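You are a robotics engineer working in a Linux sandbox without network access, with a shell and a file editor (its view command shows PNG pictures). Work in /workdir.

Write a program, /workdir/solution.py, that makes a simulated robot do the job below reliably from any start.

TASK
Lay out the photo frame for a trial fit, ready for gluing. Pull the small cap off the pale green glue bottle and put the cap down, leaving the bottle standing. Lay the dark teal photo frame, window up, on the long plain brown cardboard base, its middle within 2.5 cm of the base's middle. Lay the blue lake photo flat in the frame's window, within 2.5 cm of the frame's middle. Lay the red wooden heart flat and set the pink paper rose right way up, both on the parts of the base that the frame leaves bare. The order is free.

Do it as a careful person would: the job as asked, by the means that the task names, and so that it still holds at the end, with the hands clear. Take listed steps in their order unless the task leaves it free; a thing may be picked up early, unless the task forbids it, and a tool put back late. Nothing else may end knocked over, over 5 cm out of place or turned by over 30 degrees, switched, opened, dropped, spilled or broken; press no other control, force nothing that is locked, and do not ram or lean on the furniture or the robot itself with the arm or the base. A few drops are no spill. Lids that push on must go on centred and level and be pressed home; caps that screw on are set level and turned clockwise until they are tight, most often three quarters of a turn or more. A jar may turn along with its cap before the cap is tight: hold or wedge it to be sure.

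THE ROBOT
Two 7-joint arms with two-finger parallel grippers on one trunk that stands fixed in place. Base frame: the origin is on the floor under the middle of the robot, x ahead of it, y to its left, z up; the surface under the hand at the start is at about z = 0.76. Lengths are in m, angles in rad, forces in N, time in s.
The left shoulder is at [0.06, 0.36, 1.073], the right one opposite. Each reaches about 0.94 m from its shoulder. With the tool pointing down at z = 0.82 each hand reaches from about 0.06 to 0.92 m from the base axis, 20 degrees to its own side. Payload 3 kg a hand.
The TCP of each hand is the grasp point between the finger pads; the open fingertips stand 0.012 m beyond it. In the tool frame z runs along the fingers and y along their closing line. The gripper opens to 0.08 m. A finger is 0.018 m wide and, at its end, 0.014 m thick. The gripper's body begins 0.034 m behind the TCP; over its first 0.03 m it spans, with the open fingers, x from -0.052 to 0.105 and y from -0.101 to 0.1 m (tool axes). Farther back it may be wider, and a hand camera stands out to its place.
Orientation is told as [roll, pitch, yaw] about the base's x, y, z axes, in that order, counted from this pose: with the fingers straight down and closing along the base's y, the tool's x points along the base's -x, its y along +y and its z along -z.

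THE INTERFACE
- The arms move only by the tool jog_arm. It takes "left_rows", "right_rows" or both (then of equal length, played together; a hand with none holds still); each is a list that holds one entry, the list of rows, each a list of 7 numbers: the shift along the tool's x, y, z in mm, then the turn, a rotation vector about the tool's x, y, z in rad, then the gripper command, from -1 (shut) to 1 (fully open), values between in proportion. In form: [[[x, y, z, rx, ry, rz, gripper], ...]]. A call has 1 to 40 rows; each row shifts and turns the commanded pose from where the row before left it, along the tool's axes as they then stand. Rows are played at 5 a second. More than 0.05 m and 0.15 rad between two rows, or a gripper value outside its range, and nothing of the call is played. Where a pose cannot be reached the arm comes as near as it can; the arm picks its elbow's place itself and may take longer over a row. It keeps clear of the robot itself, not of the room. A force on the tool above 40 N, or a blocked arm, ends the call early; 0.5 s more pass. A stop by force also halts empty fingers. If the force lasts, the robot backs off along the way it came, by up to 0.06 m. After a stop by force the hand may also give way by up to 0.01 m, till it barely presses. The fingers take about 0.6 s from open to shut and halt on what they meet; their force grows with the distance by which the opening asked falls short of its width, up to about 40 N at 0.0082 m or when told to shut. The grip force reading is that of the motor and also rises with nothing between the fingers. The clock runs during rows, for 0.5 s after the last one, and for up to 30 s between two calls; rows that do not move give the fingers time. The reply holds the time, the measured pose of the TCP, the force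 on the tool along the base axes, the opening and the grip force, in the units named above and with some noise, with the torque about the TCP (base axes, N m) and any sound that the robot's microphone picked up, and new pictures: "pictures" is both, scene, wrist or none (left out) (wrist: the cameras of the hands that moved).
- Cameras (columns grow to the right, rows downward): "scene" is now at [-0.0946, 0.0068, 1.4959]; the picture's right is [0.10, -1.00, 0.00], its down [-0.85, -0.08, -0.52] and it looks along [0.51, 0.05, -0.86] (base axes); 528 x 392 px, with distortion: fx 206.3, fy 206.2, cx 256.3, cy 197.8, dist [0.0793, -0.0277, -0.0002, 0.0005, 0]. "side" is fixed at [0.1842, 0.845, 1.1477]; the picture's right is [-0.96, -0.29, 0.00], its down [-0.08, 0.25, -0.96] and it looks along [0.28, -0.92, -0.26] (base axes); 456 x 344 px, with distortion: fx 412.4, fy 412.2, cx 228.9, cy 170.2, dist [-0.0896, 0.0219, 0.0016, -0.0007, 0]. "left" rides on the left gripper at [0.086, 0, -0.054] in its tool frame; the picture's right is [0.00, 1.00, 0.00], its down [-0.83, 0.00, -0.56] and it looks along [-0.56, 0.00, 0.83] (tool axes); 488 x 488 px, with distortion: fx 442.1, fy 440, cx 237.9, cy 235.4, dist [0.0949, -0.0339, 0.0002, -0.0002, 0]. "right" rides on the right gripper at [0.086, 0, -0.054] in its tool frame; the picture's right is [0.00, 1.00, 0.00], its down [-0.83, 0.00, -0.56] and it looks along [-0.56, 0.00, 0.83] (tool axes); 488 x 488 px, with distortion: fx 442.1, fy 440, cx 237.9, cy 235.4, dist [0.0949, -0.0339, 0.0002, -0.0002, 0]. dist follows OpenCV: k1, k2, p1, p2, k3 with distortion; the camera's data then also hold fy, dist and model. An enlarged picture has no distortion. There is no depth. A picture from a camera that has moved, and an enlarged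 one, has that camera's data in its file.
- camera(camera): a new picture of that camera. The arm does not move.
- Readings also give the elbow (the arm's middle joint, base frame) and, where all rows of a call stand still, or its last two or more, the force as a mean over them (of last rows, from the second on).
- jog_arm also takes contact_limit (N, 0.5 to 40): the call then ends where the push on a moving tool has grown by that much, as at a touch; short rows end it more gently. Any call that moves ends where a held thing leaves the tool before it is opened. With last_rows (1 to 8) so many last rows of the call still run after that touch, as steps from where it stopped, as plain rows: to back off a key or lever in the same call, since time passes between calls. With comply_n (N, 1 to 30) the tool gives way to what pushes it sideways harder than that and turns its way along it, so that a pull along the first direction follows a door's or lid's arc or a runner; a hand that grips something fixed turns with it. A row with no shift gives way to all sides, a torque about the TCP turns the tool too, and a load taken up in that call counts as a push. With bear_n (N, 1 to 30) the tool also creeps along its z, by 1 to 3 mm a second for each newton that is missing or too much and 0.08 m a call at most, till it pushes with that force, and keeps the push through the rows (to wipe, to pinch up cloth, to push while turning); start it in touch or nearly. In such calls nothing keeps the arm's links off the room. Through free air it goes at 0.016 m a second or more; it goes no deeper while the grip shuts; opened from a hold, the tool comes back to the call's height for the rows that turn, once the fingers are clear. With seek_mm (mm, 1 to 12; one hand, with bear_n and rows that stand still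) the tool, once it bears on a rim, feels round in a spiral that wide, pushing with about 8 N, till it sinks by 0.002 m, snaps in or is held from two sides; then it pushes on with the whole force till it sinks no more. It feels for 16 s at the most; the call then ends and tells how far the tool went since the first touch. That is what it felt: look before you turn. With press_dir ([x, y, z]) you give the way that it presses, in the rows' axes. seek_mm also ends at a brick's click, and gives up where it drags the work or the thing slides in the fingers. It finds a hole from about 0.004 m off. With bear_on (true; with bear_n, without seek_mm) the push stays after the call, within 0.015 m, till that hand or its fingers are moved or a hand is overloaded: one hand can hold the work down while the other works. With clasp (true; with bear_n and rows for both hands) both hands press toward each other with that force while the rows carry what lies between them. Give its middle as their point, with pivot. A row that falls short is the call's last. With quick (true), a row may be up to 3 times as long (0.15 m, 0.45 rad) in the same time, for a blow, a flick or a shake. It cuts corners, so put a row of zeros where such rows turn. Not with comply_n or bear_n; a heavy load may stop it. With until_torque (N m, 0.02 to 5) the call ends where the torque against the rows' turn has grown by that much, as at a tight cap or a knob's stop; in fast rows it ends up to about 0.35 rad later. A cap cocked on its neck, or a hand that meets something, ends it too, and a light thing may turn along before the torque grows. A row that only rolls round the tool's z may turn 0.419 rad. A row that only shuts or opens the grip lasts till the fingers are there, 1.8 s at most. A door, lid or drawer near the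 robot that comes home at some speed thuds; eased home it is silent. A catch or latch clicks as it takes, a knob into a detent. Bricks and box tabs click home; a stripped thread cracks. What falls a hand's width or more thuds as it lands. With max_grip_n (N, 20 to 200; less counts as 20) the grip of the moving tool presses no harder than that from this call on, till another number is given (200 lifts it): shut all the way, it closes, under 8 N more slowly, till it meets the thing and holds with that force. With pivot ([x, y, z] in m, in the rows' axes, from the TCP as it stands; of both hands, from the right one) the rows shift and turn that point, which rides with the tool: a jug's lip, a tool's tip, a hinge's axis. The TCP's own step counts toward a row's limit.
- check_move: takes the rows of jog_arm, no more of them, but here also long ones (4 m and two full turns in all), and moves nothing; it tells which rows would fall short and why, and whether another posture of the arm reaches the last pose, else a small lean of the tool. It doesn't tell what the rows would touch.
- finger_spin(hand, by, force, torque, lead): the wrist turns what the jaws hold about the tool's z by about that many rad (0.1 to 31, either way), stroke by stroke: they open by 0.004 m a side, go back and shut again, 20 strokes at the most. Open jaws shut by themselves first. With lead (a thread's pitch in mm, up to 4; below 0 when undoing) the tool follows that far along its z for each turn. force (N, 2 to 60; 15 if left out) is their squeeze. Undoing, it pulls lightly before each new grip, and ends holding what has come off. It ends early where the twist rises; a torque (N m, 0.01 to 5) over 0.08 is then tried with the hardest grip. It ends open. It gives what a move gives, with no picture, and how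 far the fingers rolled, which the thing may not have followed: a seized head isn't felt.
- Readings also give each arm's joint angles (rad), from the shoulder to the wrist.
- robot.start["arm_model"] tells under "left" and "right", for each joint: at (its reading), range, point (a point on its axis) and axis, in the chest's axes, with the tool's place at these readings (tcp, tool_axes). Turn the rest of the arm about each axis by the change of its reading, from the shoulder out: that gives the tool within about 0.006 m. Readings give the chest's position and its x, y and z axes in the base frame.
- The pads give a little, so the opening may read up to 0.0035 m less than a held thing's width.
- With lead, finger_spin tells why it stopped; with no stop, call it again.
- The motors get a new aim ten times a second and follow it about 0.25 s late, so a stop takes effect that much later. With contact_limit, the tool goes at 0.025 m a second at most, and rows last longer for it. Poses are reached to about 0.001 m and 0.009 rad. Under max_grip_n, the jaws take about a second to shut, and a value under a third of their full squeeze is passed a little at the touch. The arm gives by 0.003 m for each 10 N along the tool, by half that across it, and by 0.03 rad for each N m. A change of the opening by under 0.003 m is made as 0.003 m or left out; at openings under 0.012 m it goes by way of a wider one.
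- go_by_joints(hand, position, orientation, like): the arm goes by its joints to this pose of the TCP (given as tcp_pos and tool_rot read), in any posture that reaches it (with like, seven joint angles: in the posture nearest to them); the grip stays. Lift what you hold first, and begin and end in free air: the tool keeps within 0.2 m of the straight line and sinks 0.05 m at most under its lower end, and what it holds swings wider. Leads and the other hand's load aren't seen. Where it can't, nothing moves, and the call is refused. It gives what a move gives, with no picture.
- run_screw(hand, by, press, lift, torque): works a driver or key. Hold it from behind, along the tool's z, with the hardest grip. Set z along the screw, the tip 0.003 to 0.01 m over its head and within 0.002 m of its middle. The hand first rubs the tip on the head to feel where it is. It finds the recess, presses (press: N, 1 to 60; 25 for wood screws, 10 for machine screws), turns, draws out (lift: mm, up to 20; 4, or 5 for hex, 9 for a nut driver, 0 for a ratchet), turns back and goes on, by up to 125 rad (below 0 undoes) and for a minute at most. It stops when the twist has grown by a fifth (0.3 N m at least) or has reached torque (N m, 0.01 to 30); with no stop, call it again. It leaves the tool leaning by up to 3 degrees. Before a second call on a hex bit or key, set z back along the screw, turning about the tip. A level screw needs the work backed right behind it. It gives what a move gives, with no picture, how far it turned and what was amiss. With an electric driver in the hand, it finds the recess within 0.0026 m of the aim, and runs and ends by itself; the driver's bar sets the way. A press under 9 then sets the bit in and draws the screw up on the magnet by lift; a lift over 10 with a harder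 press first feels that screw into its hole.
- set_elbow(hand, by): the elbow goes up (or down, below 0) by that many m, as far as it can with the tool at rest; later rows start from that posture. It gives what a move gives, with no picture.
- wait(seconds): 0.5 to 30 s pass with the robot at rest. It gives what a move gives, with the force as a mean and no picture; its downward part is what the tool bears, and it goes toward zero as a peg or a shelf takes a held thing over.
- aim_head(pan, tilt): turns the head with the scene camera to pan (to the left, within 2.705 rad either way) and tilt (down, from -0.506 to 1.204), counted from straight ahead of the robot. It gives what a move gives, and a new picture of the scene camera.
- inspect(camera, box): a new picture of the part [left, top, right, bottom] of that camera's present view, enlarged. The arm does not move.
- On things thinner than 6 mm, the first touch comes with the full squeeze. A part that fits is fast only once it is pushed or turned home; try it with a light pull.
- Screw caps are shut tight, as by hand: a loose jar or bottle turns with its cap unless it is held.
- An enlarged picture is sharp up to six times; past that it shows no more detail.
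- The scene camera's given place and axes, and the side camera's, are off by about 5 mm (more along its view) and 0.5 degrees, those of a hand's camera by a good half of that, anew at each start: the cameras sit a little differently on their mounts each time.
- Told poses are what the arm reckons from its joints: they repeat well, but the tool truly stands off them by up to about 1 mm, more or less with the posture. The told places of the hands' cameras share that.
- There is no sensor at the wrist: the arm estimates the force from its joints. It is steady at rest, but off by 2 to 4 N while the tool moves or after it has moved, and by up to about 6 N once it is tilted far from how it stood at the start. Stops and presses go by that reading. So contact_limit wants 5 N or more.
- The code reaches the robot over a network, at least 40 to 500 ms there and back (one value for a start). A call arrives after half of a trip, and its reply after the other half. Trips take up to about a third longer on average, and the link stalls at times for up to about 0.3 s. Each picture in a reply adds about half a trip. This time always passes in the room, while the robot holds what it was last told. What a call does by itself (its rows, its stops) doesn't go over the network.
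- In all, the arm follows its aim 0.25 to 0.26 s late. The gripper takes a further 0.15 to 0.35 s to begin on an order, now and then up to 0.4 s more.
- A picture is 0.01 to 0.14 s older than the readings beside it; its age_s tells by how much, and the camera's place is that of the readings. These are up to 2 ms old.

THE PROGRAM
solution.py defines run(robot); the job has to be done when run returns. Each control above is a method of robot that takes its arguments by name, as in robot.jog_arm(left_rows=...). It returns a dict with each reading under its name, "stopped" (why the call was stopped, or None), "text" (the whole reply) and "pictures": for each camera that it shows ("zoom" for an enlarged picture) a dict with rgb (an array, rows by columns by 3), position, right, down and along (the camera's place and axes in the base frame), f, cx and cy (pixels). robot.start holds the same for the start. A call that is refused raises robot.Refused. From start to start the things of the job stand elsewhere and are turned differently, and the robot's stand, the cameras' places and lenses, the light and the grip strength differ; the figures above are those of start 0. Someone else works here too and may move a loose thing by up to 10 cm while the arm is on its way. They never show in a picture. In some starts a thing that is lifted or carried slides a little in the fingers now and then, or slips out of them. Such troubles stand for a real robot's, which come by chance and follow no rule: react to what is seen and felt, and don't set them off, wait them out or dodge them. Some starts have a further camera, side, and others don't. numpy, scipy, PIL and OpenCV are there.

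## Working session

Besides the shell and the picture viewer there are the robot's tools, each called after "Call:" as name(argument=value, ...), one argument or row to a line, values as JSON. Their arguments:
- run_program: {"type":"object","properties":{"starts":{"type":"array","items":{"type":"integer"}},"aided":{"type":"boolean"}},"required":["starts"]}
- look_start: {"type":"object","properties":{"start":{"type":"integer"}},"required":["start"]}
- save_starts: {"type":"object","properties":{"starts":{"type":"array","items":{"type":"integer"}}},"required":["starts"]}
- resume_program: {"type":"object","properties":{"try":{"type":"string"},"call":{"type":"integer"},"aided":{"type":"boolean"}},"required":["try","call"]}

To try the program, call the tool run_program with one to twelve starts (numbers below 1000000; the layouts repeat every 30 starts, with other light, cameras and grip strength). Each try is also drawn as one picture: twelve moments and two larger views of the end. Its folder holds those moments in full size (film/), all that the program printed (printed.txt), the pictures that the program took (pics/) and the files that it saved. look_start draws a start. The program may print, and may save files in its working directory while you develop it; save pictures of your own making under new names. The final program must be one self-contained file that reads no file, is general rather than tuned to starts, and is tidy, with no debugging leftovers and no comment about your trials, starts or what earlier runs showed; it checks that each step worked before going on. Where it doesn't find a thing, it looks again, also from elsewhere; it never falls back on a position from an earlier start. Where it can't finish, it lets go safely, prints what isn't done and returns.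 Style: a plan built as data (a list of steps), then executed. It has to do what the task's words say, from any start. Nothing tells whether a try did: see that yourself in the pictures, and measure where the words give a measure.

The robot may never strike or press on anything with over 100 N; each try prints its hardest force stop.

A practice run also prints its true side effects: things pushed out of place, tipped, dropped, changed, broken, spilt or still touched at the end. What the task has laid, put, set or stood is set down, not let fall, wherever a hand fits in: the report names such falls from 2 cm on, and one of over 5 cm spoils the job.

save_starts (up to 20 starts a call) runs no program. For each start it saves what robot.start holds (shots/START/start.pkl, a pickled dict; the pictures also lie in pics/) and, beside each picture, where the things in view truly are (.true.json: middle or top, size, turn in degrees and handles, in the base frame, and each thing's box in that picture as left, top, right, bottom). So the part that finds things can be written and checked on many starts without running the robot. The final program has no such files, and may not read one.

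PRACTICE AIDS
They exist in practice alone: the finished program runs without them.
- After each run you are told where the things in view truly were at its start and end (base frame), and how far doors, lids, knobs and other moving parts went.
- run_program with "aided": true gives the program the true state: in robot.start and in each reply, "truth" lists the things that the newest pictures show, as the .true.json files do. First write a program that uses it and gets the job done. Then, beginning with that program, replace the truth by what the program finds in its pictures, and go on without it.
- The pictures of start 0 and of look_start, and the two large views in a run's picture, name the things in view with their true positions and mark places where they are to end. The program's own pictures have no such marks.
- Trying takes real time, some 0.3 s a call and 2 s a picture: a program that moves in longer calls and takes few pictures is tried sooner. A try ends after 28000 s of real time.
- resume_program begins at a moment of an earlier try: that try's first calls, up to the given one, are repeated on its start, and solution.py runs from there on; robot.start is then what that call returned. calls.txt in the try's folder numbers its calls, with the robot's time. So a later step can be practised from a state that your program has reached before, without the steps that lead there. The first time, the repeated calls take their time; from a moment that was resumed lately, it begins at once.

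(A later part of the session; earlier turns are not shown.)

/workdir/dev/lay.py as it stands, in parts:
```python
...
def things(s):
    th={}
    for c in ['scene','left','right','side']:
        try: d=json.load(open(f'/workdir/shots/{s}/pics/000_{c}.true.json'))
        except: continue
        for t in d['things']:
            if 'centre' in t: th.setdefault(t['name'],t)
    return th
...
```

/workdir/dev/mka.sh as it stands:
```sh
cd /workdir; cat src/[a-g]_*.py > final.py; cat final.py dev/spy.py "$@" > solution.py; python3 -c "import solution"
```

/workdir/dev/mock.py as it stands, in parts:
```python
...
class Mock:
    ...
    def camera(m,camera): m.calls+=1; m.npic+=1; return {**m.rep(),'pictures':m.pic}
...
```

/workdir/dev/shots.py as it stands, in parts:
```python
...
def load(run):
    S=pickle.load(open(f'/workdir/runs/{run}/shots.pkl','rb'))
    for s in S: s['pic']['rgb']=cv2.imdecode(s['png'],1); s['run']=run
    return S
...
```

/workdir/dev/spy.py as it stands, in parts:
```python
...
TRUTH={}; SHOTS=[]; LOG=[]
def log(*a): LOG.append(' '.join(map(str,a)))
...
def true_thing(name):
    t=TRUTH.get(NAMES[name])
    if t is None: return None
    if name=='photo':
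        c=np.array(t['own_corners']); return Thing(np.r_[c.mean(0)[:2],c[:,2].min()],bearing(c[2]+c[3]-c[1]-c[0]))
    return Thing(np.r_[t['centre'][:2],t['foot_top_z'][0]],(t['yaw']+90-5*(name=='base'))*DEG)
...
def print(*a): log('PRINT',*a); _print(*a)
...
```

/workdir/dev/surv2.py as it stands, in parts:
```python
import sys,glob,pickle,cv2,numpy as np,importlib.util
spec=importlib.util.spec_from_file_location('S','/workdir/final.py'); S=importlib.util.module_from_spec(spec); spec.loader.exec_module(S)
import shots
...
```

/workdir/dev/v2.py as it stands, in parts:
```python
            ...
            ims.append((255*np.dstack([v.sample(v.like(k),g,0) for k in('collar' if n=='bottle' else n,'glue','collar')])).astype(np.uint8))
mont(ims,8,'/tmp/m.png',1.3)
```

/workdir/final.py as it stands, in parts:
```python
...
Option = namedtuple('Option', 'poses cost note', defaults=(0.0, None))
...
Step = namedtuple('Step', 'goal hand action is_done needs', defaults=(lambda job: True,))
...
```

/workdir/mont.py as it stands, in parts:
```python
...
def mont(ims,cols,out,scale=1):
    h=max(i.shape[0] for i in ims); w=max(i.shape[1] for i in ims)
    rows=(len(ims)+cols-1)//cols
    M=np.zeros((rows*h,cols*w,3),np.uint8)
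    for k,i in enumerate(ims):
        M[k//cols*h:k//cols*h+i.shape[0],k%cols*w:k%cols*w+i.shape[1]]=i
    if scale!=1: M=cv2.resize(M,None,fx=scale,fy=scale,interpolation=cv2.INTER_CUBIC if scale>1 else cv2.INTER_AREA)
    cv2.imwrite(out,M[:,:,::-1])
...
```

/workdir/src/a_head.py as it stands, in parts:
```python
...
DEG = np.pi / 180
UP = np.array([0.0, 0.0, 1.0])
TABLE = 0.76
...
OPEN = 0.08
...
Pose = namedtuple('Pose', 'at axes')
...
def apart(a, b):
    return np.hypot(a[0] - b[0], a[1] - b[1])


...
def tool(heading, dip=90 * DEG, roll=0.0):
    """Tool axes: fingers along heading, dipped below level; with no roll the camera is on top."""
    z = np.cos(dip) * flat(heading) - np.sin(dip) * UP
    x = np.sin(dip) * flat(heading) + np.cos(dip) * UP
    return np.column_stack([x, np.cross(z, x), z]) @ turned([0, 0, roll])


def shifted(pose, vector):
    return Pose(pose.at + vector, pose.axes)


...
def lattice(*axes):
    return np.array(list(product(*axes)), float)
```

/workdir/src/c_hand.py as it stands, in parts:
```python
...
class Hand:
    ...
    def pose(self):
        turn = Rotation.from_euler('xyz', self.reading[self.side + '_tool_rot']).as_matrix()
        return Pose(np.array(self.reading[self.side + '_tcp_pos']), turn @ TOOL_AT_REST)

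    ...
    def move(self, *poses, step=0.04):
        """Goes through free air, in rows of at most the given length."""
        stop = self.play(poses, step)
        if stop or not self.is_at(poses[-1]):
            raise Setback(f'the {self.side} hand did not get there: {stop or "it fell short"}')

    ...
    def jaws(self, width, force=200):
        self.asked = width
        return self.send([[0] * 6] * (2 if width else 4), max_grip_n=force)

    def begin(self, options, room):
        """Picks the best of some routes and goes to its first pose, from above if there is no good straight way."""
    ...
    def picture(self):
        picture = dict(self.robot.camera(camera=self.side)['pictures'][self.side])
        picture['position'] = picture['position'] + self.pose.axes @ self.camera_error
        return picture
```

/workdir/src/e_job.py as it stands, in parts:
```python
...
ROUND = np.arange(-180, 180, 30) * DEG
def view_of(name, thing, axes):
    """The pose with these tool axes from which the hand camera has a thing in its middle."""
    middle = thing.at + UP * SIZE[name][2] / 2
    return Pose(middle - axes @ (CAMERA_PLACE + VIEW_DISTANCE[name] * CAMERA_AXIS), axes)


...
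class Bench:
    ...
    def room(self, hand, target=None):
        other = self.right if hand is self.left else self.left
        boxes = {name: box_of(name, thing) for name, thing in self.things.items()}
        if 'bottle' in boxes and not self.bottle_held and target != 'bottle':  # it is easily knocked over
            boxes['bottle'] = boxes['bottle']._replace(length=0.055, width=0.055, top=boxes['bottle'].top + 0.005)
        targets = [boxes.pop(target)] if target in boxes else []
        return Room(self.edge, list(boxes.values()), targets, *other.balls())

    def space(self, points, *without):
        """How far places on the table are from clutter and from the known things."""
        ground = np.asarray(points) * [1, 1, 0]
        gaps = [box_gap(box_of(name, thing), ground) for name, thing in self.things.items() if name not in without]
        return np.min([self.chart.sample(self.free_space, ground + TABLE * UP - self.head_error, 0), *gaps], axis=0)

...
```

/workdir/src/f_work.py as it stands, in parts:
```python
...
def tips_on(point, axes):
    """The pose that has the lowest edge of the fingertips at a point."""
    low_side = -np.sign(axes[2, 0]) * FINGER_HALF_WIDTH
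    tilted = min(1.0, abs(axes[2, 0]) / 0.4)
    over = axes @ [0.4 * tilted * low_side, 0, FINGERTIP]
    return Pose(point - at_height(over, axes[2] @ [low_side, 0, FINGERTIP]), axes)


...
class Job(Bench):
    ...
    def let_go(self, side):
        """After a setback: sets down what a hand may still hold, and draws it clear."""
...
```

Call:
run_program(
  starts=[60,61,62,63,64,65,66,67,68,69,89,83],
)

```text
start 60: the program ran to its end; ended at 293 s after 165 calls; force stops 1, the hardest at 40 N; side effects: none; picture: runs/026_start60/film.png
truly, at the start (base frame, m): glue bottle middle [0.503, 0.26, 0.824], turned 53.0 degrees; photo frame middle [0.464, 0.041, 0.765], turned -90.0 degrees; cardboard base top [0.54, -0.184, 0.77], turned 87.0 degrees; lake photo middle [0.6, -0.06, 0.761], its own corners [[0.548, -0.034, 0.76], [0.556, -0.098, 0.76], [0.652, -0.086, 0.76], [0.644, -0.023, 0.76]], 100% lying open; wooden heart middle [0.588, -0.29, 0.762], turned -76.0 degrees; cardboard base middle [0.542, -0.185, 0.765], turned 91.0 degrees; rolled paper rose middle [0.339, -0.341, 0.766], turned -109.0 degrees; glue bottle cap middle [0.503, 0.26, 0.88], turned 53.0 degrees; masking tape roll middle [0.78, -0.25, 0.769], turned -90.0 degrees; cardboard dress cut-out middle [0.655, 0.235, 0.762], turned -85.0 degrees; cardboard strut middle [0.7, 0.31, 0.762], turned -102.0 degrees; poppies photo middle [0.575, 0.46, 0.762], its own corners [[0.532, 0.499, 0.76], [0.522, 0.436, 0.76], [0.618, 0.421, 0.76], [0.628, 0.484, 0.76]], 100% lying open; green paper sheet middle [0.65, -0.568, 0.762], its own corners [[0.541, -0.423, 0.761], [0.549, -0.718, 0.77], [0.759, -0.711, 0.774], [0.751, -0.417, 0.761]], 100% lying open
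truly, at the end (base frame, m): glue bottle middle [0.503, 0.257, 0.824], turned 53.0 degrees; photo frame middle [0.543, -0.185, 0.775], turned 176.0 degrees; cardboard base top [0.54, -0.184, 0.77], turned 87.0 degrees; lake photo middle [0.541, -0.186, 0.775], its own corners [[0.576, -0.14, 0.774], [0.512, -0.135, 0.774], [0.506, -0.232, 0.774], [0.569, -0.236, 0.774]], 100% lying open; wooden heart middle [0.628, -0.19, 0.772], turned -80.0 degrees; cardboard base middle [0.542, -0.185, 0.765], turned 91.0 degrees; rolled paper rose middle [0.455, -0.177, 0.776], turned -107.0 degrees; poppies photo middle [0.575, 0.46, 0.762], its own corners [[0.532, 0.499, 0.76], [0.522, 0.436, 0.76], [0.618, 0.421, 0.76], [0.628, 0.484, 0.76]], 100% lying open; glue bottle cap middle [0.407, 0.243, 0.771], turned 36.0 degrees
truly, parts that move: printer power key slides from 0 (shut) to 2 (open) mm: -0 at the start, -0 to -0 on the way, -0 at the end
All done.

start 61: the program ran to its end; ended at 387 s after 265 calls; force stops 0; side effects: none; picture: runs/026_start61/film.png
truly, at the start (base frame, m): glue bottle middle [0.726, 0.083, 0.824], turned 149.0 degrees; photo frame middle [0.363, -0.037, 0.765], turned -90.0 degrees; cardboard base top [0.503, -0.298, 0.77], turned 174.0 degrees; lake photo middle [0.6, -0.06, 0.761], its own corners [[0.548, -0.034, 0.76], [0.556, -0.098, 0.76], [0.652, -0.086, 0.76], [0.644, -0.022, 0.76]], 100% lying open; wooden heart middle [0.678, -0.354, 0.762], turned -167.0 degrees; cardboard base middle [0.504, -0.296, 0.765], turned 177.0 degrees; rolled paper rose middle [0.412, -0.364, 0.766], turned 61.0 degrees; glue bottle cap middle [0.726, 0.083, 0.88], turned 149.0 degrees; cardboard dress cut-out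 middle [0.655, 0.235, 0.762], turned -85.0 degrees; cardboard strut middle [0.7, 0.31, 0.762], turned -102.0 degrees; glue pot lid middle [0.915, 0.2, 0.807], turned -90.0 degrees; glue pot middle [0.915, 0.2, 0.785], turned -90.0 degrees; glue brush middle [0.816, 0.343, 0.765], turned -86.0 degrees; rose paint pot lid middle [0.945, 0.3, 0.807], turned -90.0 degrees; paint brush middle [0.854, 0.373, 0.765], turned -93.0 degrees; marked backing board middle [0.71, 0.435, 0.762], turned -4.0 degrees
truly, at the end (base frame, m): glue bottle middle [0.727, 0.086, 0.824], turned 151.0 degrees; photo frame middle [0.505, -0.301, 0.775], turned -97.0 degrees; cardboard base top [0.503, -0.298, 0.77], turned 174.0 degrees; lake photo middle [0.507, -0.302, 0.775], its own corners [[0.462, -0.265, 0.774], [0.456, -0.328, 0.774], [0.552, -0.338, 0.774], [0.559, -0.275, 0.774]], 100% lying open; wooden heart middle [0.511, -0.21, 0.772], turned 141.0 degrees; cardboard base middle [0.504, -0.296, 0.765], turned 177.0 degrees; rolled paper rose middle [0.491, -0.384, 0.776], turned 62.0 degrees; poppies photo middle [0.575, 0.46, 0.762], its own corners [[0.532, 0.499, 0.76], [0.522, 0.436, 0.76], [0.618, 0.421, 0.76], [0.628, 0.484, 0.76]], 100% lying open; glue bottle cap middle [0.449, 0.268, 0.771], turned 113.0 degrees
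truly, parts that move: printer power key slides from 0 (shut) to 2 (open) mm: -0 at the start, -0 to -0 on the way, -0 at the end
Trying to pull the cap off and put it down: the right hand did not get there: stopped in row 6 (right hand): the held thing left the tool; the commanded pose is now the measured one.
Trying to lay the frame on the base: the right hand did not get there: stopped in row 5 (right hand): the held thing left the tool; the commanded pose is now the measured one.
Trying to lay the frame on the base: the frame is not in the fingers (opening 0.0000 m).
Trying to stand the bottle back in its place: the bottle has shifted in the fingers.
Trying to stand the bottle back in its place: the bottle has shifted in the fingers.
All done.

start 62: the program ran to its end; ended at 407 s after 236 calls; force stops 0; side effects: none; picture: runs/026_start62/film.png
truly, at the start (base frame, m): glue bottle middle [0.859, 0.038, 0.824], turned -29.0 degrees; photo frame middle [0.469, 0.002, 0.765], turned -90.0 degrees; cardboard base top [0.644, -0.196, 0.77], turned -172.0 degrees; lake photo middle [0.75, -0.01, 0.761], its own corners [[0.698, 0.016, 0.76], [0.706, -0.048, 0.76], [0.802, -0.036, 0.76], [0.794, 0.027, 0.76]], 100% lying open; wooden heart middle [0.817, -0.244, 0.762], turned -131.0 degrees; cardboard base middle [0.644, -0.194, 0.765], turned -168.0 degrees; rolled paper rose middle [0.549, -0.397, 0.766], turned 6.0 degrees; cardboard dress cut-out middle [0.805, 0.285, 0.762], turned -85.0 degrees; glue bottle cap middle [0.859, 0.038, 0.88], turned -29.0 degrees; cardboard strut middle [0.85, 0.36, 0.762], turned -102.0 degrees; poppies photo middle [0.725, 0.51, 0.762], its own corners [[0.682, 0.549, 0.76], [0.672, 0.486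, 0.76], [0.768, 0.471, 0.76], [0.778, 0.534, 0.76]], 100% lying open; marked backing board middle [0.86, 0.485, 0.762], turned -4.0 degrees
truly, at the end (base frame, m): glue bottle middle [0.858, 0.038, 0.824], turned -29.0 degrees; photo frame middle [0.644, -0.195, 0.775], turned -83.0 degrees; cardboard base top [0.644, -0.196, 0.77], turned -172.0 degrees; lake photo middle [0.647, -0.194, 0.776], its own corners [[0.595, -0.169, 0.774], [0.603, -0.233, 0.774], [0.699, -0.22, 0.774], [0.691, -0.156, 0.774]], 100% lying open; wooden heart middle [0.632, -0.108, 0.772], turned -138.0 degrees; cardboard base middle [0.644, -0.194, 0.765], turned -168.0 degrees; rolled paper rose middle [0.657, -0.28, 0.776], turned 8.0 degrees; glue bottle cap middle [0.453, 0.274, 0.771], turned -67.0 degrees
truly, parts that move: printer power key slides from 0 (shut) to 2 (open) mm: -0 at the start, -0 to -0 on the way, -0 at the end; printer print key slides from 0 (shut) to 2 (open) mm: -0 at the start, -0 to -0 on the way, -0 at the end; printer lid turns from 0 (shut) to 105 (open) degrees: -0 at the start, -0 to -0 on the way, -0 at the end
All done.

start 63: the program ran to its end; ended at 274 s after 171 calls; force stops 0; side effects: none; picture: runs/026_start63/film.png
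truly, at the start (base frame, m): glue bottle middle [0.661, 0.194, 0.824], turned -39.0 degrees; photo frame middle [0.508, -0.033, 0.765], turned -90.0 degrees; cardboard base top [0.63, -0.26, 0.77], turned -4.0 degrees; lake photo middle [0.75, -0.11, 0.761], its own corners [[0.698, -0.084, 0.76], [0.706, -0.148, 0.76], [0.802, -0.136, 0.76], [0.794, -0.073, 0.76]], 100% lying open; wooden heart middle [0.841, -0.278, 0.762], turned 83.0 degrees; cardboard base middle [0.629, -0.262, 0.765], turned 0.0 degrees; rolled paper rose middle [0.594, -0.463, 0.766], turned 120.0 degrees; glue bottle cap middle [0.661, 0.194, 0.88], turned -39.0 degrees; poppies photo middle [0.725, 0.41, 0.762], its own corners [[0.682, 0.449, 0.76], [0.672, 0.386, 0.76], [0.768, 0.371, 0.76], [0.778, 0.434, 0.76]], 100% lying open; cardboard dress cut-out middle [0.805, 0.185, 0.762], turned -85.0 degrees; cardboard strut middle [0.85, 0.26, 0.762], turned -102.0 degrees; masking tape roll middle [0.93, -0.3, 0.769], turned -90.0 degrees
truly, at the end (base frame, m): glue bottle middle [0.663, 0.197, 0.824], turned -38.0 degrees; photo frame middle [0.631, -0.258, 0.775], turned -96.0 degrees; cardboard base top [0.63, -0.26, 0.77], turned -4.0 degrees; lake photo middle [0.634, -0.259, 0.776], its own corners [[0.589, -0.222, 0.774], [0.583, -0.286, 0.774], [0.679, -0.295, 0.774], [0.685, -0.231, 0.774]], 100% lying open; wooden heart middle [0.637, -0.173, 0.772], turned 15.0 degrees; cardboard base middle [0.629, -0.262, 0.765], turned 0.0 degrees; rolled paper rose middle [0.622, -0.346, 0.776], turned 122.0 degrees; glue bottle cap middle [0.447, 0.262, 0.771], turned -83.0 degrees
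truly, parts that move: printer print key slides from 0 (shut) to 2 (open) mm: -0 at the start, -0 to -0 on the way, -0 at the end
All done.

start 64: the program ran to its end; ended at 366 s after 215 calls; force stops 1, the hardest at 40 N; side effects: none; picture: runs/026_start64/film.png
truly, at the start (base frame, m): glue bottle middle [0.684, 0.081, 0.824], turned 171.0 degrees; photo frame middle [0.56, 0.103, 0.765], turned -90.0 degrees; cardboard base top [0.683, -0.184, 0.77], turned -146.0 degrees; lake photo middle [0.75, -0.01, 0.761], its own corners [[0.698, 0.016, 0.76], [0.706, -0.048, 0.76], [0.802, -0.036, 0.76], [0.794, 0.027, 0.76]], 100% lying open; wooden heart middle [0.872, -0.288, 0.762], turned -4.0 degrees; cardboard base middle [0.682, -0.182, 0.765], turned -142.0 degrees; rolled paper rose middle [0.517, -0.299, 0.766], turned -150.0 degrees; glue bottle cap middle [0.684, 0.081, 0.88], turned 171.0 degrees; cardboard dress cut-out middle [0.805, 0.285, 0.762], turned -85.0 degrees; cardboard strut middle [0.85, 0.36, 0.762], turned -102.0 degrees; masking tape roll middle [0.93, -0.2, 0.769], turned -90.0 degrees; poppies photo middle [0.725, 0.51, 0.762], its own corners [[0.682, 0.549, 0.76], [0.672, 0.486, 0.76], [0.768, 0.471, 0.76], [0.778, 0.534, 0.76]], 100% lying open; marked backing board middle [0.86, 0.485, 0.762], turned -4.0 degrees
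truly, at the end (base frame, m): glue bottle middle [0.684, 0.081, 0.824], turned 171.0 degrees; photo frame middle [0.684, -0.185, 0.775], turned -58.0 degrees; cardboard base top [0.683, -0.184, 0.77], turned -146.0 degrees; lake photo middle [0.687, -0.183, 0.776], its own corners [[0.629, -0.181, 0.774], [0.663, -0.235, 0.774], [0.745, -0.184, 0.774], [0.711, -0.13, 0.774]], 100% lying open; wooden heart middle [0.729, -0.26, 0.772], turned -3.0 degrees; cardboard base middle [0.682, -0.182, 0.765], turned -142.0 degrees; rolled paper rose middle [0.637, -0.111, 0.776], turned -150.0 degrees; glue bottle cap middle [0.45, 0.272, 0.771], turned 135.0 degrees
truly, parts that move: printer power key slides from 0 (shut) to 2 (open) mm: -0 at the start, -0 to -0 on the way, -0 at the end
All done.

start 65: the program ran to its end; ended at 331 s after 222 calls; force stops 0; side effects: rose tipped; picture: runs/026_start65/film.png
truly, at the start (base frame, m): glue bottle middle [0.687, 0.16, 0.824], turned 105.0 degrees; photo frame middle [0.513, -0.051, 0.765], turned -90.0 degrees; cardboard base top [0.71, -0.234, 0.77], turned -75.0 degrees; lake photo middle [0.8, -0.06, 0.761], its own corners [[0.748, -0.034, 0.76], [0.756, -0.098, 0.76], [0.852, -0.086, 0.76], [0.844, -0.022, 0.76]], 100% lying open; wooden heart middle [0.831, -0.379, 0.762], turned -63.0 degrees; cardboard base middle [0.708, -0.234, 0.765], turned -71.0 degrees; rolled paper rose middle [0.538, -0.293, 0.766], turned 153.0 degrees; glue bottle cap middle [0.687, 0.16, 0.88], turned 105.0 degrees; cardboard dress cut-out middle [0.855, 0.235, 0.762], turned -85.0 degrees; cardboard strut middle [0.9, 0.31, 0.762], turned -102.0 degrees; poppies photo middle [0.775, 0.46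, 0.762], its own corners [[0.732, 0.499, 0.76], [0.722, 0.436, 0.76], [0.818, 0.421, 0.76], [0.828, 0.484, 0.76]], 100% lying open; marked backing board middle [0.91, 0.435, 0.762], turned -4.0 degrees
truly, at the end (base frame, m): glue bottle middle [0.693, 0.164, 0.824], turned 106.0 degrees; photo frame middle [0.712, -0.234, 0.775], turned -167.0 degrees; cardboard base top [0.71, -0.234, 0.77], turned -75.0 degrees; lake photo middle [0.708, -0.233, 0.775], its own corners [[0.728, -0.178, 0.774], [0.666, -0.193, 0.774], [0.689, -0.287, 0.774], [0.751, -0.272, 0.774]], 100% lying open; wooden heart middle [0.794, -0.212, 0.772], turned -118.0 degrees; cardboard base middle [0.708, -0.234, 0.765], turned -71.0 degrees; rolled paper rose middle [0.624, -0.255, 0.777], turned -91.0 degrees
Trying to set the rose on the base: the rose is not in the fingers (opening 0.0000 m).
Trying to set the rose on the base: the right hand did not get there: stopped in row 9 (right hand): the held thing left the tool; the commanded pose is now the measured one.
All done.

start 66: the program ran to its end; ended at 379 s after 216 calls; force stops 0; side effects: none; picture: runs/026_start66/film.png
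truly, at the start (base frame, m): glue bottle middle [0.759, 0.309, 0.824], turned -31.0 degrees; photo frame middle [0.507, -0.017, 0.765], turned -90.0 degrees; cardboard base top [0.68, -0.21, 0.77], turned -4.0 degrees; lake photo middle [0.8, -0.06, 0.761], its own corners [[0.748, -0.034, 0.76], [0.756, -0.098, 0.76], [0.852, -0.086, 0.76], [0.844, -0.022, 0.76]], 100% lying open; wooden heart middle [0.853, -0.256, 0.762], turned 104.0 degrees; cardboard base middle [0.679, -0.212, 0.765], turned 0.0 degrees; rolled paper rose middle [0.584, -0.239, 0.766], turned 56.0 degrees; glue bottle cap middle [0.759, 0.309, 0.88], turned -31.0 degrees; poppies photo middle [0.775, 0.46, 0.762], its own corners [[0.732, 0.499, 0.76], [0.722, 0.436, 0.76], [0.818, 0.421, 0.76], [0.828, 0.484, 0.76]], 100% lying open; cardboard dress cut-out middle [0.855, 0.235, 0.762], turned -85.0 degrees; cardboard strut middle [0.9, 0.31, 0.762], turned -102.0 degrees
truly, at the end (base frame, m): glue bottle middle [0.759, 0.309, 0.824], turned -31.0 degrees; photo frame middle [0.681, -0.218, 0.775], turned -92.0 degrees; cardboard base top [0.679, -0.21, 0.77], turned -4.0 degrees; lake photo middle [0.684, -0.216, 0.775], its own corners [[0.637, -0.183, 0.774], [0.635, -0.246, 0.774], [0.732, -0.25, 0.774], [0.734, -0.186, 0.774]], 100% lying open; wooden heart middle [0.69, -0.119, 0.772], turned 125.0 degrees; cardboard base middle [0.678, -0.212, 0.765], turned 0.0 degrees; rolled paper rose middle [0.672, -0.299, 0.776], turned 55.0 degrees
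truly, parts that move: printer power key slides from 0 (shut) to 2 (open) mm: -0 at the start, -0 to -0 on the way, -0 at the end
Trying to lay the heart on the base: the right hand did not get there: stopped in row 14 (right hand): the held thing left the tool; the commanded pose is now the measured one.
Trying to lay the heart on the base: the heart is not in the fingers (opening 0.0000 m).
All done.

start 67: the program ran to its end; ended at 335 s after 211 calls; force stops 0; side effects: none; picture: runs/026_start67/film.png
truly, at the start (base frame, m): glue bottle middle [0.712, 0.216, 0.824], turned -69.0 degrees; photo frame middle [0.509, -0.041, 0.765], turned -90.0 degrees; cardboard base top [0.689, -0.205, 0.77], turned 102.0 degrees; lake photo middle [0.8, -0.06, 0.761], its own corners [[0.748, -0.034, 0.76], [0.756, -0.098, 0.76], [0.852, -0.086, 0.76], [0.844, -0.022, 0.76]], 100% lying open; wooden heart middle [0.805, -0.368, 0.762], turned -102.0 degrees; cardboard base middle [0.691, -0.205, 0.765], turned 106.0 degrees; rolled paper rose middle [0.498, -0.252, 0.766], turned -163.0 degrees; glue bottle cap middle [0.712, 0.216, 0.88], turned -69.0 degrees; cardboard dress cut-out middle [0.855, 0.235, 0.762], turned -85.0 degrees; masking tape roll middle [0.98, -0.25, 0.769], turned -90.0 degrees
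truly, at the end (base frame, m): glue bottle middle [0.712, 0.218, 0.824], turned -69.0 degrees; photo frame middle [0.69, -0.205, 0.775], turned -170.0 degrees; cardboard base top [0.689, -0.205, 0.77], turned 102.0 degrees; lake photo middle [0.689, -0.205, 0.775], its own corners [[0.712, -0.152, 0.774], [0.649, -0.163, 0.774], [0.666, -0.258, 0.774], [0.729, -0.247, 0.774]], 100% lying open; wooden heart middle [0.772, -0.19, 0.772], turned -46.0 degrees; cardboard base middle [0.691, -0.205, 0.765], turned 106.0 degrees; rolled paper rose middle [0.605, -0.221, 0.776], turned -163.0 degrees
truly, parts that move: printer power key slides from 0 (shut) to 2 (open) mm: -0 at the start, -0 to -0 on the way, -0 at the end
Trying to lay the frame on the base: the frame is not in the fingers (opening 0.0000 m).
All done.

start 68: the program ran to its end; ended at 426 s after 295 calls; force stops 0; side effects: none; picture: runs/026_start68/film.png
truly, at the start (base frame, m): glue bottle middle [0.783, 0.173, 0.824], turned 68.0 degrees; photo frame middle [0.459, 0.106, 0.765], turned -90.0 degrees; cardboard base top [0.573, -0.179, 0.77], turned -102.0 degrees; lake photo middle [0.65, -0.01, 0.761], its own corners [[0.598, 0.016, 0.76], [0.606, -0.048, 0.76], [0.702, -0.036, 0.76], [0.694, 0.027, 0.76]], 100% lying open; wooden heart middle [0.744, -0.303, 0.762], turned 156.0 degrees; cardboard base middle [0.571, -0.178, 0.765], turned -99.0 degrees; rolled paper rose middle [0.503, -0.311, 0.766], turned -60.0 degrees; glue bottle cap middle [0.783, 0.173, 0.88], turned 68.0 degrees; masking tape roll middle [0.83, -0.2, 0.769], turned -90.0 degrees; cardboard dress cut-out middle [0.705, 0.285, 0.762], turned -85.0 degrees; cardboard strut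 middle [0.75, 0.36, 0.762], turned -102.0 degrees; green paper sheet middle [0.7, -0.518, 0.762], its own corners [[0.591, -0.373, 0.761], [0.599, -0.668, 0.77], [0.809, -0.661, 0.774], [0.801, -0.367, 0.761]], 100% lying open; poppies photo middle [0.625, 0.51, 0.762], its own corners [[0.582, 0.549, 0.76], [0.572, 0.486, 0.76], [0.668, 0.471, 0.76], [0.678, 0.534, 0.76]], 100% lying open
truly, at the end (base frame, m): glue bottle middle [0.785, 0.173, 0.824], turned 73.0 degrees; photo frame middle [0.574, -0.175, 0.775], turned -13.0 degrees; cardboard base top [0.573, -0.179, 0.77], turned -102.0 degrees; lake photo middle [0.576, -0.178, 0.775], its own corners [[0.617, -0.137, 0.774], [0.555, -0.123, 0.774], [0.534, -0.218, 0.774], [0.596, -0.232, 0.774]], 100% lying open; wooden heart middle [0.656, -0.2, 0.772], turned -135.0 degrees; cardboard base middle [0.571, -0.178, 0.765], turned -99.0 degrees; rolled paper rose middle [0.487, -0.16, 0.776], turned -61.0 degrees; glue bottle cap middle [0.447, 0.268, 0.771], turned 20.0 degrees; poppies photo middle [0.625, 0.51, 0.762], its own corners [[0.582, 0.549, 0.76], [0.572, 0.486, 0.76], [0.668, 0.471, 0.76], [0.678, 0.534, 0.76]], 100% lying open
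truly, parts that move: printer power key slides from 0 (shut) to 2 (open) mm: -0 at the start, -0 to -0 on the way, -0 at the end; glue gun stand turns from 0 (shut) to 95 (open) degrees: 0.2 at the start, 0.2 to 0.2 on the way, 0.2 at the end
Trying to hold the bottle: the bottle has shifted in the fingers.
Trying to hold the bottle: the bottle has shifted in the fingers.
Trying to lay the frame on the base: the frame is not in the fingers (opening 0.0000 m).
Trying to lay the frame on the base: the right hand did not get there: stopped in row 5 (right hand): the held thing left the tool; the commanded pose is now the measured one.
Trying to lay the frame on the base: the right hand did not get there: stopped in row 15 (right hand): the held thing left the tool; the commanded pose is now the measured one.
All done.

start 69: the program ran to its end; ended at 438 s after 257 calls; force stops 0; side effects: none; picture: runs/026_start69/film.png
truly, at the start (base frame, m): glue bottle middle [0.801, 0.102, 0.824], turned 27.0 degrees; photo frame middle [0.608, -0.005, 0.765], turned -90.0 degrees; cardboard base top [0.63, -0.21, 0.77], turned -4.0 degrees; lake photo middle [0.75, -0.06, 0.761], its own corners [[0.698, -0.034, 0.76], [0.706, -0.098, 0.76], [0.802, -0.086, 0.76], [0.794, -0.023, 0.76]], 100% lying open; wooden heart middle [0.775, -0.251, 0.762], turned 133.0 degrees; cardboard base middle [0.629, -0.212, 0.765], turned 0.0 degrees; rolled paper rose middle [0.516, -0.382, 0.766], turned -10.0 degrees; glue bottle cap middle [0.801, 0.102, 0.88], turned 27.0 degrees; cardboard dress cut-out middle [0.805, 0.235, 0.762], turned -85.0 degrees; cardboard strut middle [0.85, 0.31, 0.762], turned -102.0 degrees; poppies photo middle [0.725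, 0.46, 0.762], its own corners [[0.682, 0.499, 0.76], [0.672, 0.436, 0.76], [0.768, 0.421, 0.76], [0.778, 0.484, 0.76]], 100% lying open; marked backing board middle [0.86, 0.435, 0.762], turned -4.0 degrees
truly, at the end (base frame, m): glue bottle middle [0.799, 0.105, 0.824], turned 31.0 degrees; photo frame middle [0.633, -0.212, 0.775], turned -95.0 degrees; cardboard base top [0.63, -0.21, 0.77], turned -4.0 degrees; lake photo middle [0.636, -0.212, 0.776], its own corners [[0.59, -0.176, 0.774], [0.585, -0.24, 0.774], [0.682, -0.247, 0.774], [0.687, -0.184, 0.774]], 100% lying open; wooden heart middle [0.637, -0.124, 0.772], turned 136.0 degrees; cardboard base middle [0.629, -0.212, 0.765], turned 0.0 degrees; rolled paper rose middle [0.623, -0.298, 0.776], turned -12.0 degrees; glue bottle cap middle [0.45, 0.265, 0.771], turned -30.0 degrees
truly, parts that move: printer print key slides from 0 (shut) to 2 (open) mm: -0 at the start, -0 to -0 on the way, -0 at the end
Trying to hold the bottle: the bottle has shifted in the fingers.
Trying to stand the bottle back in its place: the bottle has shifted in the fingers.
All done.

start 89: the program ran to its end; ended at 311 s after 207 calls; force stops 0; side effects: none; picture: runs/026_start89/film.png
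truly, at the start (base frame, m): glue bottle middle [0.786, 0.192, 0.824], turned 24.0 degrees; photo frame middle [0.353, 0.098, 0.765], turned -90.0 degrees; cardboard base top [0.48, -0.11, 0.77], turned -4.0 degrees; lake photo middle [0.6, 0.04, 0.761], its own corners [[0.548, 0.066, 0.76], [0.556, 0.002, 0.76], [0.652, 0.014, 0.76], [0.644, 0.078, 0.76]], 100% lying open; wooden heart middle [0.63, -0.232, 0.762], turned 37.0 degrees; cardboard base middle [0.479, -0.112, 0.765], turned 0.0 degrees; rolled paper rose middle [0.424, -0.334, 0.766], turned -4.0 degrees; masking tape roll middle [0.78, -0.15, 0.769], turned -90.0 degrees; glue bottle cap middle [0.786, 0.192, 0.88], turned 24.0 degrees; cardboard dress cut-out middle [0.655, 0.335, 0.762], turned -85.0 degrees; cardboard strut middle [0.7, 0.41, 0.762], turned -102.0 degrees; green paper sheet middle [0.65, -0.468, 0.762], its own corners [[0.541, -0.323, 0.761], [0.549, -0.618, 0.77], [0.759, -0.611, 0.774], [0.751, -0.317, 0.761]], 100% lying open
truly, at the end (base frame, m): glue bottle middle [0.786, 0.192, 0.824], turned 21.0 degrees; photo frame middle [0.484, -0.11, 0.775], turned -96.0 degrees; cardboard base top [0.48, -0.11, 0.77], turned -4.0 degrees; lake photo middle [0.488, -0.11, 0.776], its own corners [[0.444, -0.073, 0.774], [0.436, -0.136, 0.774], [0.533, -0.147, 0.774], [0.54, -0.084, 0.774]], 100% lying open; wooden heart middle [0.487, -0.025, 0.772], turned -23.0 degrees; cardboard base middle [0.479, -0.112, 0.765], turned 0.0 degrees; rolled paper rose middle [0.474, -0.196, 0.776], turned -5.0 degrees; glue bottle cap middle [0.453, 0.269, 0.771], turned -24.0 degrees; poppies photo middle [0.575, 0.56, 0.762], its own corners [[0.532, 0.599, 0.76], [0.522, 0.536,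 0.76], [0.618, 0.521, 0.76], [0.628, 0.584, 0.76]], 100% lying open
truly, parts that move: printer power key slides from 0 (shut) to 2 (open) mm: -0 at the start, -0 to -0 on the way, -0 at the end; printer print key slides from 0 (shut) to 2 (open) mm: -0 at the start, -0 to -0 on the way, -0 at the end
All done.

start 83: the program ran to its end; ended at 332 s after 189 calls; force stops 0; side effects: none; picture: runs/026_start83/film.png
truly, at the start (base frame, m): glue bottle middle [0.724, 0.253, 0.824], turned 30.0 degrees; photo frame middle [0.319, -0.048, 0.765], turned -90.0 degrees; cardboard base top [0.48, -0.11, 0.77], turned -4.0 degrees; lake photo middle [0.6, 0.04, 0.761], its own corners [[0.548, 0.066, 0.76], [0.556, 0.002, 0.76], [0.652, 0.014, 0.76], [0.644, 0.078, 0.76]], 100% lying open; wooden heart middle [0.647, -0.19, 0.762], turned 0.0 degrees; cardboard base middle [0.479, -0.112, 0.765], turned 0.0 degrees; rolled paper rose middle [0.398, -0.316, 0.766], turned -124.0 degrees; glue bottle cap middle [0.724, 0.253, 0.88], turned 30.0 degrees; cardboard dress cut-out middle [0.655, 0.335, 0.762], turned -85.0 degrees; cardboard strut middle [0.7, 0.41, 0.762], turned -102.0 degrees; glue brush middle [0.816, 0.443, 0.765], turned -86.0 degrees; glue pot lid middle [0.915, 0.3, 0.807], turned -90.0 degrees; masking tape roll middle [0.78, -0.15, 0.769], turned -90.0 degrees; marked backing board middle [0.71, 0.535, 0.762], turned -4.0 degrees; poppies photo middle [0.575, 0.56, 0.762], its own corners [[0.532, 0.599, 0.76], [0.522, 0.536, 0.76], [0.618, 0.521, 0.76], [0.628, 0.584, 0.76]], 100% lying open; glue pot middle [0.915, 0.3, 0.785], turned -90.0 degrees
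truly, at the end (base frame, m): glue bottle middle [0.725, 0.254, 0.824], turned 30.0 degrees; photo frame middle [0.479, -0.109, 0.775], turned -96.0 degrees; cardboard base top [0.481, -0.11, 0.77], turned -4.0 degrees; lake photo middle [0.483, -0.109, 0.775], its own corners [[0.438, -0.072, 0.774], [0.431, -0.136, 0.774], [0.528, -0.145, 0.774], [0.534, -0.082, 0.774]], 100% lying open; wooden heart middle [0.487, -0.022, 0.772], turned -48.0 degrees; cardboard base middle [0.48, -0.112, 0.765], turned 0.0 degrees; rolled paper rose middle [0.474, -0.194, 0.776], turned -126.0 degrees; glue bottle cap middle [0.448, 0.273, 0.771], turned -21.0 degrees; poppies photo middle [0.575, 0.56, 0.762], its own corners [[0.532, 0.599, 0.76], [0.522, 0.536, 0.76], [0.618, 0.521, 0.76], [0.628, 0.584, 0.76]], 100% lying open
truly, parts that move: printer power key slides from 0 (shut) to 2 (open) mm: -0 at the start, -0 to -0 on the way, -0 at the end; printer print key slides from 0 (shut) to 2 (open) mm: -0 at the start, -0 to -0 on the way, -0 at the end
All done.
```

```bash
cd /workdir; grep -A45 "STEP set the rose" runs/026_start65/log.txt | cut -c1-150 | grep -v "see.*\(frame\|base\|heart\)"; grep -h "40 N" runs/026*/log.txt | cut -c1-130; cd dev; cat > crop.py <<'EOF'
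import sys,numpy as np,cv2,importlib.util,shots
sys.path.insert(0,'/workdir'); from mont import mont
spec=importlib.util.spec_from_file_location('S','/workdir/final.py'); S=importlib.util.module_from_spec(spec); spec.loader.exec_module(S)
ims=[]
for run in sys.argv[2:]:
    for s in shots.load(run):
        if s['tag']==sys.argv[1] and s['cam']=='right':
            im=s['pic']['rgb'][135:335,138:338].copy(); im=cv2.resize(im,(400,400),interpolation=cv2.INTER_CUBIC); cv2.putText(im,f"{run[9:]} {s['call']}",(5,24),0,0.8,(255,255,0),2); ims.append(im)
mont(ims,4,'/tmp/m.png',1.0)
EOF
python3 crop.py rose 026_start65 026_start66
```

```text
STEP set the rose on the base 135
  136 t=225.1 jog r n=8 p=[0.5269, -0.2986, 0.861] F=[1.2, -0.4, 2.0] op=0.0797 
 see 137 rose 0.77 [ 0.5383 -0.2915  0.76  ] 0.0 
  138 t=226.9 jog r n=5 p=[0.538, -0.2917, 0.7981] F=[-0.2, -0.4, -0.4] op=0.0428 
  139 t=227.6 jog r n=1 p=[0.5381, -0.2913, 0.7891] F=[0.7, 0.3, 0.6] op=0.0428 
  140 t=232.2 jog r n=25 p=[0.5379, -0.2914, 0.7723] F=[-0.8, -1.7, -0.2] op=0.0428 stopped in row 20 (right hand): the force on the tool changed by a
  141 t=232.9 jog r n=1 p=[0.5379, -0.2915, 0.7723] F=[-0.9, -1.6, 0.1] op=0.0428 
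  142 t=235.5 jog r n=4 p=[0.5388, -0.2914, 0.7733] F=[-0.7, -0.5, 0.5] op=0.0 
PRINT Trying to set the rose on the base: the rose is not in the fingers (opening 0.0000 m).
  143 t=236.8 jog r n=4 p=[0.5387, -0.2914, 0.7733] F=[-0.8, -0.6, 0.5] op=0.0 
  144 t=238.2 jog r n=2 p=[0.5387, -0.2914, 0.7733] F=[-0.8, -0.5, 0.4] op=0.0201 
  145 t=241.6 jog r n=14 p=[0.5374, -0.2919, 0.9699] F=[-0.4, -0.4, 1.3] op=0.0201 
  146 t=243.1 jog r n=4 p=[0.5229, -0.2917, 0.86] F=[0.9, 0.1, 1.6] op=0.08 
 see 147 rose 0.50 [ 0.4802 -0.3573  0.76  ] 0.0 
  148 t=244.9 jog r n=4 p=[0.468, -0.3652, 0.8611] F=[-0.4, -0.1, 0.1] op=0.08 
 see 149 rose 0.79 [ 0.4793 -0.36    0.76  ] 0.0 
  150 t=246.7 jog r n=5 p=[0.4791, -0.3598, 0.7981] F=[0.3, -0.3, 1.9] op=0.0431 
  151 t=247.5 jog r n=1 p=[0.4792, -0.3609, 0.7896] F=[0.2, -0.8, 1.0] op=0.0431 
  152 t=251.9 jog r n=25 p=[0.4791, -0.3604, 0.7722] F=[0.0, -0.4, 2.2] op=0.0431 stopped in row 20 (right hand): the force on the tool changed by as 
  153 t=252.7 jog r n=1 p=[0.4792, -0.3602, 0.7733] F=[-0.2, -0.1, 1.8] op=0.0431 
  154 t=255.1 jog r n=4 p=[0.479, -0.36, 0.773] F=[-0.4, -0.1, 1.9] op=0.0229 
  155 t=257.2 jog r n=16 p=[0.5394, -0.3157, 0.8023] F=[-0.4, -1.2, 0.8] op=0.0161 stopped in row 9 (right hand): the held thing left the tool; the co
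PRINT Trying to set the rose on the base: the right hand did not get there: stopped in row 9 (right hand): the held thing left the tool; the commanded
  156 t=258.6 jog r n=4 p=[0.5394, -0.3158, 0.8025] F=[0.1, -1.2, 0.9] op=0.0 
  157 t=259.9 jog r n=2 p=[0.5394, -0.3158, 0.8025] F=[0.1, -1.2, 1.0] op=0.0201 
  158 t=263.1 jog r n=13 p=[0.5395, -0.3157, 0.9694] F=[0.5, -0.1, 2.0] op=0.0201 
  159 t=264.8 jog r n=3 p=[0.609, -0.2875, 1.0081] F=[0.1, -0.1, 0.6] op=0.08 
  161 t=266.9 jog r n=5 p=[0.5262, -0.3246, 0.8612] F=[1.0, -0.9, 1.0] op=0.08 
 see 162 rose 0.66 [ 0.5319 -0.3308  0.76  ] 0.0 
  163 t=268.6 jog r n=5 p=[0.5325, -0.3305, 0.7978] F=[-0.7, -1.1, 2.1] op=0.0428 
  164 t=269.4 jog r n=1 p=[0.532, -0.3302, 0.7891] F=[-1.2, -0.9, 1.8] op=0.0428 
  165 t=274.1 jog r n=25 p=[0.5319, -0.3305, 0.7724] F=[0.6, -1.3, 1.8] op=0.0428 stopped in row 21 (right hand): the force on the tool changed by as 
  166 t=274.9 jog r n=1 p=[0.5319, -0.3305, 0.7724] F=[0.6, -1.5, 1.3] op=0.0431 
  167 t=277.6 jog r n=4 p=[0.5319, -0.3304, 0.7725] F=[1.0, -1.2, 0.7] op=0.0195 
  168 t=280.5 jog r n=12 p=[0.6281, -0.2541, 0.8041] F=[-0.2, -0.2, 0.6] op=0.0195 
  169 t=284.7 jog r n=18 p=[0.6278, -0.2545, 0.7824] F=[0.5, -0.4, 0.5] op=0.0195 
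  170 t=285.9 jog r n=2 p=[0.6278, -0.2544, 0.7823] F=[-0.2, -0.2, 0.2] op=0.0353 
  171 t=287.2 jog r n=4 p=[0.6272, -0.2547, 0.8319] F=[-0.2, -0.6, -0.1] op=0.0353 
  172 t=288.9 jog r n=5 p=[0.6104, -0.2929, 1.0086] F=[0.0, -0.6, -0.1] op=0.0794 
 see 173 rose 0.73 [ 0.6266 -0.254   0.77  ] 0.0 
  60 t=104.2 jog r n=2 p=[0.6301, -0.1874, 0.7829] F=[0.1, -0.1, 0.4] op=0.0432 stopped in row 1 (right hand): the force on the to
  150 t=284.6 jog r n=24 p=[0.5176, -0.3003, 0.7725] F=[2.0, 0.2, -1.0] op=0.0428 stopped in row 19 (right hand): the force on the
```

View /tmp/m.png

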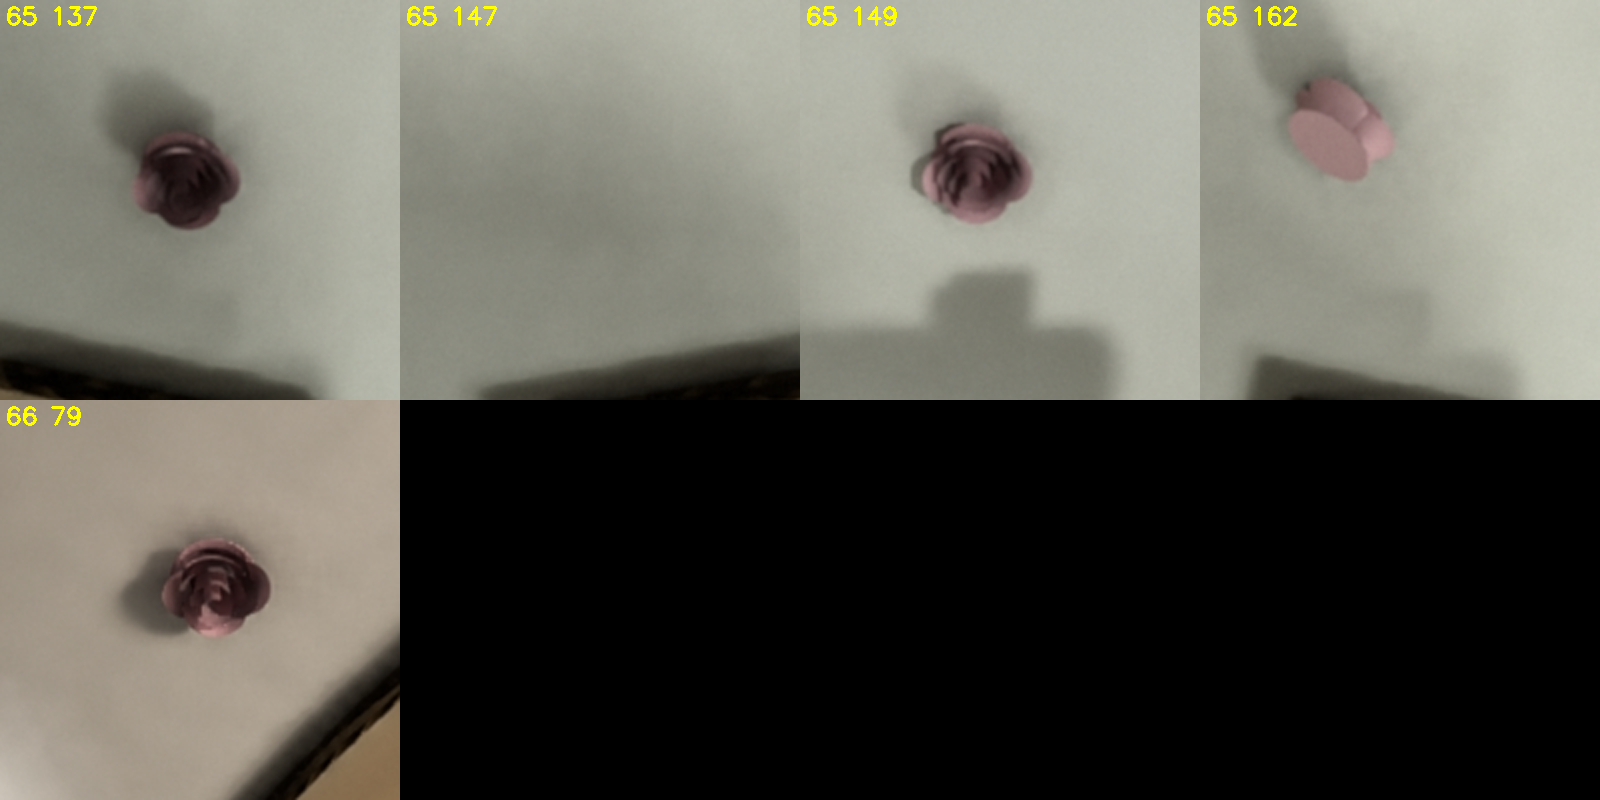

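```bash
cd /workdir; python3 - <<'EOF'
import json,glob
f=sorted(glob.glob('shots/5/pics/*scene.true.json'))[0]
d=json.load(open(f)); d=d.get('things',d) if isinstance(d,dict) else d
print([t for t in d if 'rose' in t['name'] and 'rolled' in t['name']])
EOF
cat dev/exp_cap2.py
cat > dev/exp_rose.py <<'EOF'

def rose_truth():
    t=TRUTH['rolled paper rose']; return {k:v for k,v in t.items() if k in('centre','tilt','yaw','size','top_z','foot_top_z','up','axis','lean','own_corners')}
def top_look(job):
    hand=job.right
    for _ in range(2):
        job.robot.camera(camera='right'); t=true_thing('rose'); job.things['rose']=t
        hand.asked=OPEN
        hand.begin([Option([view_of('rose',t,tool(way,56*DEG))]) for way in ROUND],job.room(hand,'rose'))
        job.robot.tag='rosetop'; hand.picture(); job.robot.tag='x'
        log('TOP',job.robot.n,rose_truth())
        if apart(true_thing('rose').at,t.at)<0.01: break
    return true_thing('rose')
def tip(job,rng,home):
    hand=job.right; t=top_look(job)
    turn=rng.choice([60,74,74,74]); lift=rng.choice([0.002,0.004,0.012])
    opts=[]
    for way in ROUND:
        grip=tips_on(t.at+0.001*UP,tool(way,116*DEG))
        for w2 in ROUND:
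            end=Pose(home+(0.018+lift)*UP,tool(w2,(116-turn)*DEG))
            opts.append(Option([shifted(grip,0.03*UP),grip,shifted(grip,0.02*UP),shifted(end,0.015*UP),end],rng.uniform(0,0.5),(way,w2)))
    opts=[opts[i] for i in rng.choice(len(opts),40,replace=False)]
    hand.asked=0.045
    r=hand.begin(opts,job.room(hand,'rose')); _,grip,lifted,over,end=r.poses
    hand.move(grip,step=0.008); hand.jaws(0,20); log('TIP',np.round(np.array(r.note)/DEG),turn,lift,hand.opening)
    hand.move(lifted,over,step=0.012); hand.move(end,step=0.006); hand.jaws(0.045); hand.move(shifted(end,0.05*UP),step=0.015)
def experiment(job):
    rng=np.random.default_rng(int(1e4*job.right.pose.at[0]+1e5*job.edge))
    c=lattice(np.arange(0.42,0.6,0.02),np.arange(-0.45,-0.1,0.02),[TABLE]); home=c[np.argmax(np.minimum(job.space(c,'rose'),c[:,0]-job.edge))]
    for k in range(8):
        try: tip(job,rng,home)
        except Setback as e: log('SETBACK',e); job.let_go('right')
    top_look(job)
PLAN=[PLAN[0],Step('exp','right',lambda job:(experiment(job),setattr(job,'reviewed',True)),lambda job:job.reviewed)]
EOF
sh dev/mka.sh dev/exp_rose.py
```

```text
[{'name': 'rolled paper rose', 'centre': [0.538, -0.293, 0.766], 'size': [0.025, 0.024, 0.012], 'yaw': 153.0, 'tilt': 0, 'foot_top_z': [0.76, 0.772]}]

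# ======== development only: knocks the standing cap over, then has it stood up
def topple(job):
    hand=job.left; rng=np.random.default_rng(job.robot.n); cap=job.things['cap']; way=rng.uniform(0,7); opts=[]
    for h in ROUND:
        g=tips_on(cap.at+0.009*UP,tool(h)); e=Pose(np.array([0.46+rng.uniform(-.02,.06),0.27,TABLE+0.04]),tool(h,(90+rng.choice([-35,28]))*DEG)); 
        opts.append(Option([shifted(g,0.04*UP),g,shifted(g,0.04*UP),e],rng.uniform(0,.5)))
    hand.asked=0.04; r=hand.begin(opts,job.room(hand,'cap')); hand.feel(r.poses[1],step=0.004); hand.jaws(0,20)
    e=r.poses[3]; hand.play(r.poses[2:],0.015); hand.jaws(0.05); hand.play([raised(hand.pose,0.9)],0.03); job.presume('cap',e.at,0); job.cap_stands=False
def carry_fast(job,goal):
    start=job.held_bottle(); *way,end=job.bottle_way(start,goal); job.left.move(*way,step=0.012); job.lower(job.left,'bottle',end); job.presume('bottle',*job.held_bottle()); job.bottle_turn+=wrap(job.things['bottle'].yaw-start.yaw)
Job.carry_bottle=carry_fast
PLAN=PLAN[:4]+TIDYING[:3]+4*[Step('topple','left',topple,lambda job: not job.cap_stands),TIDYING[2]]
```

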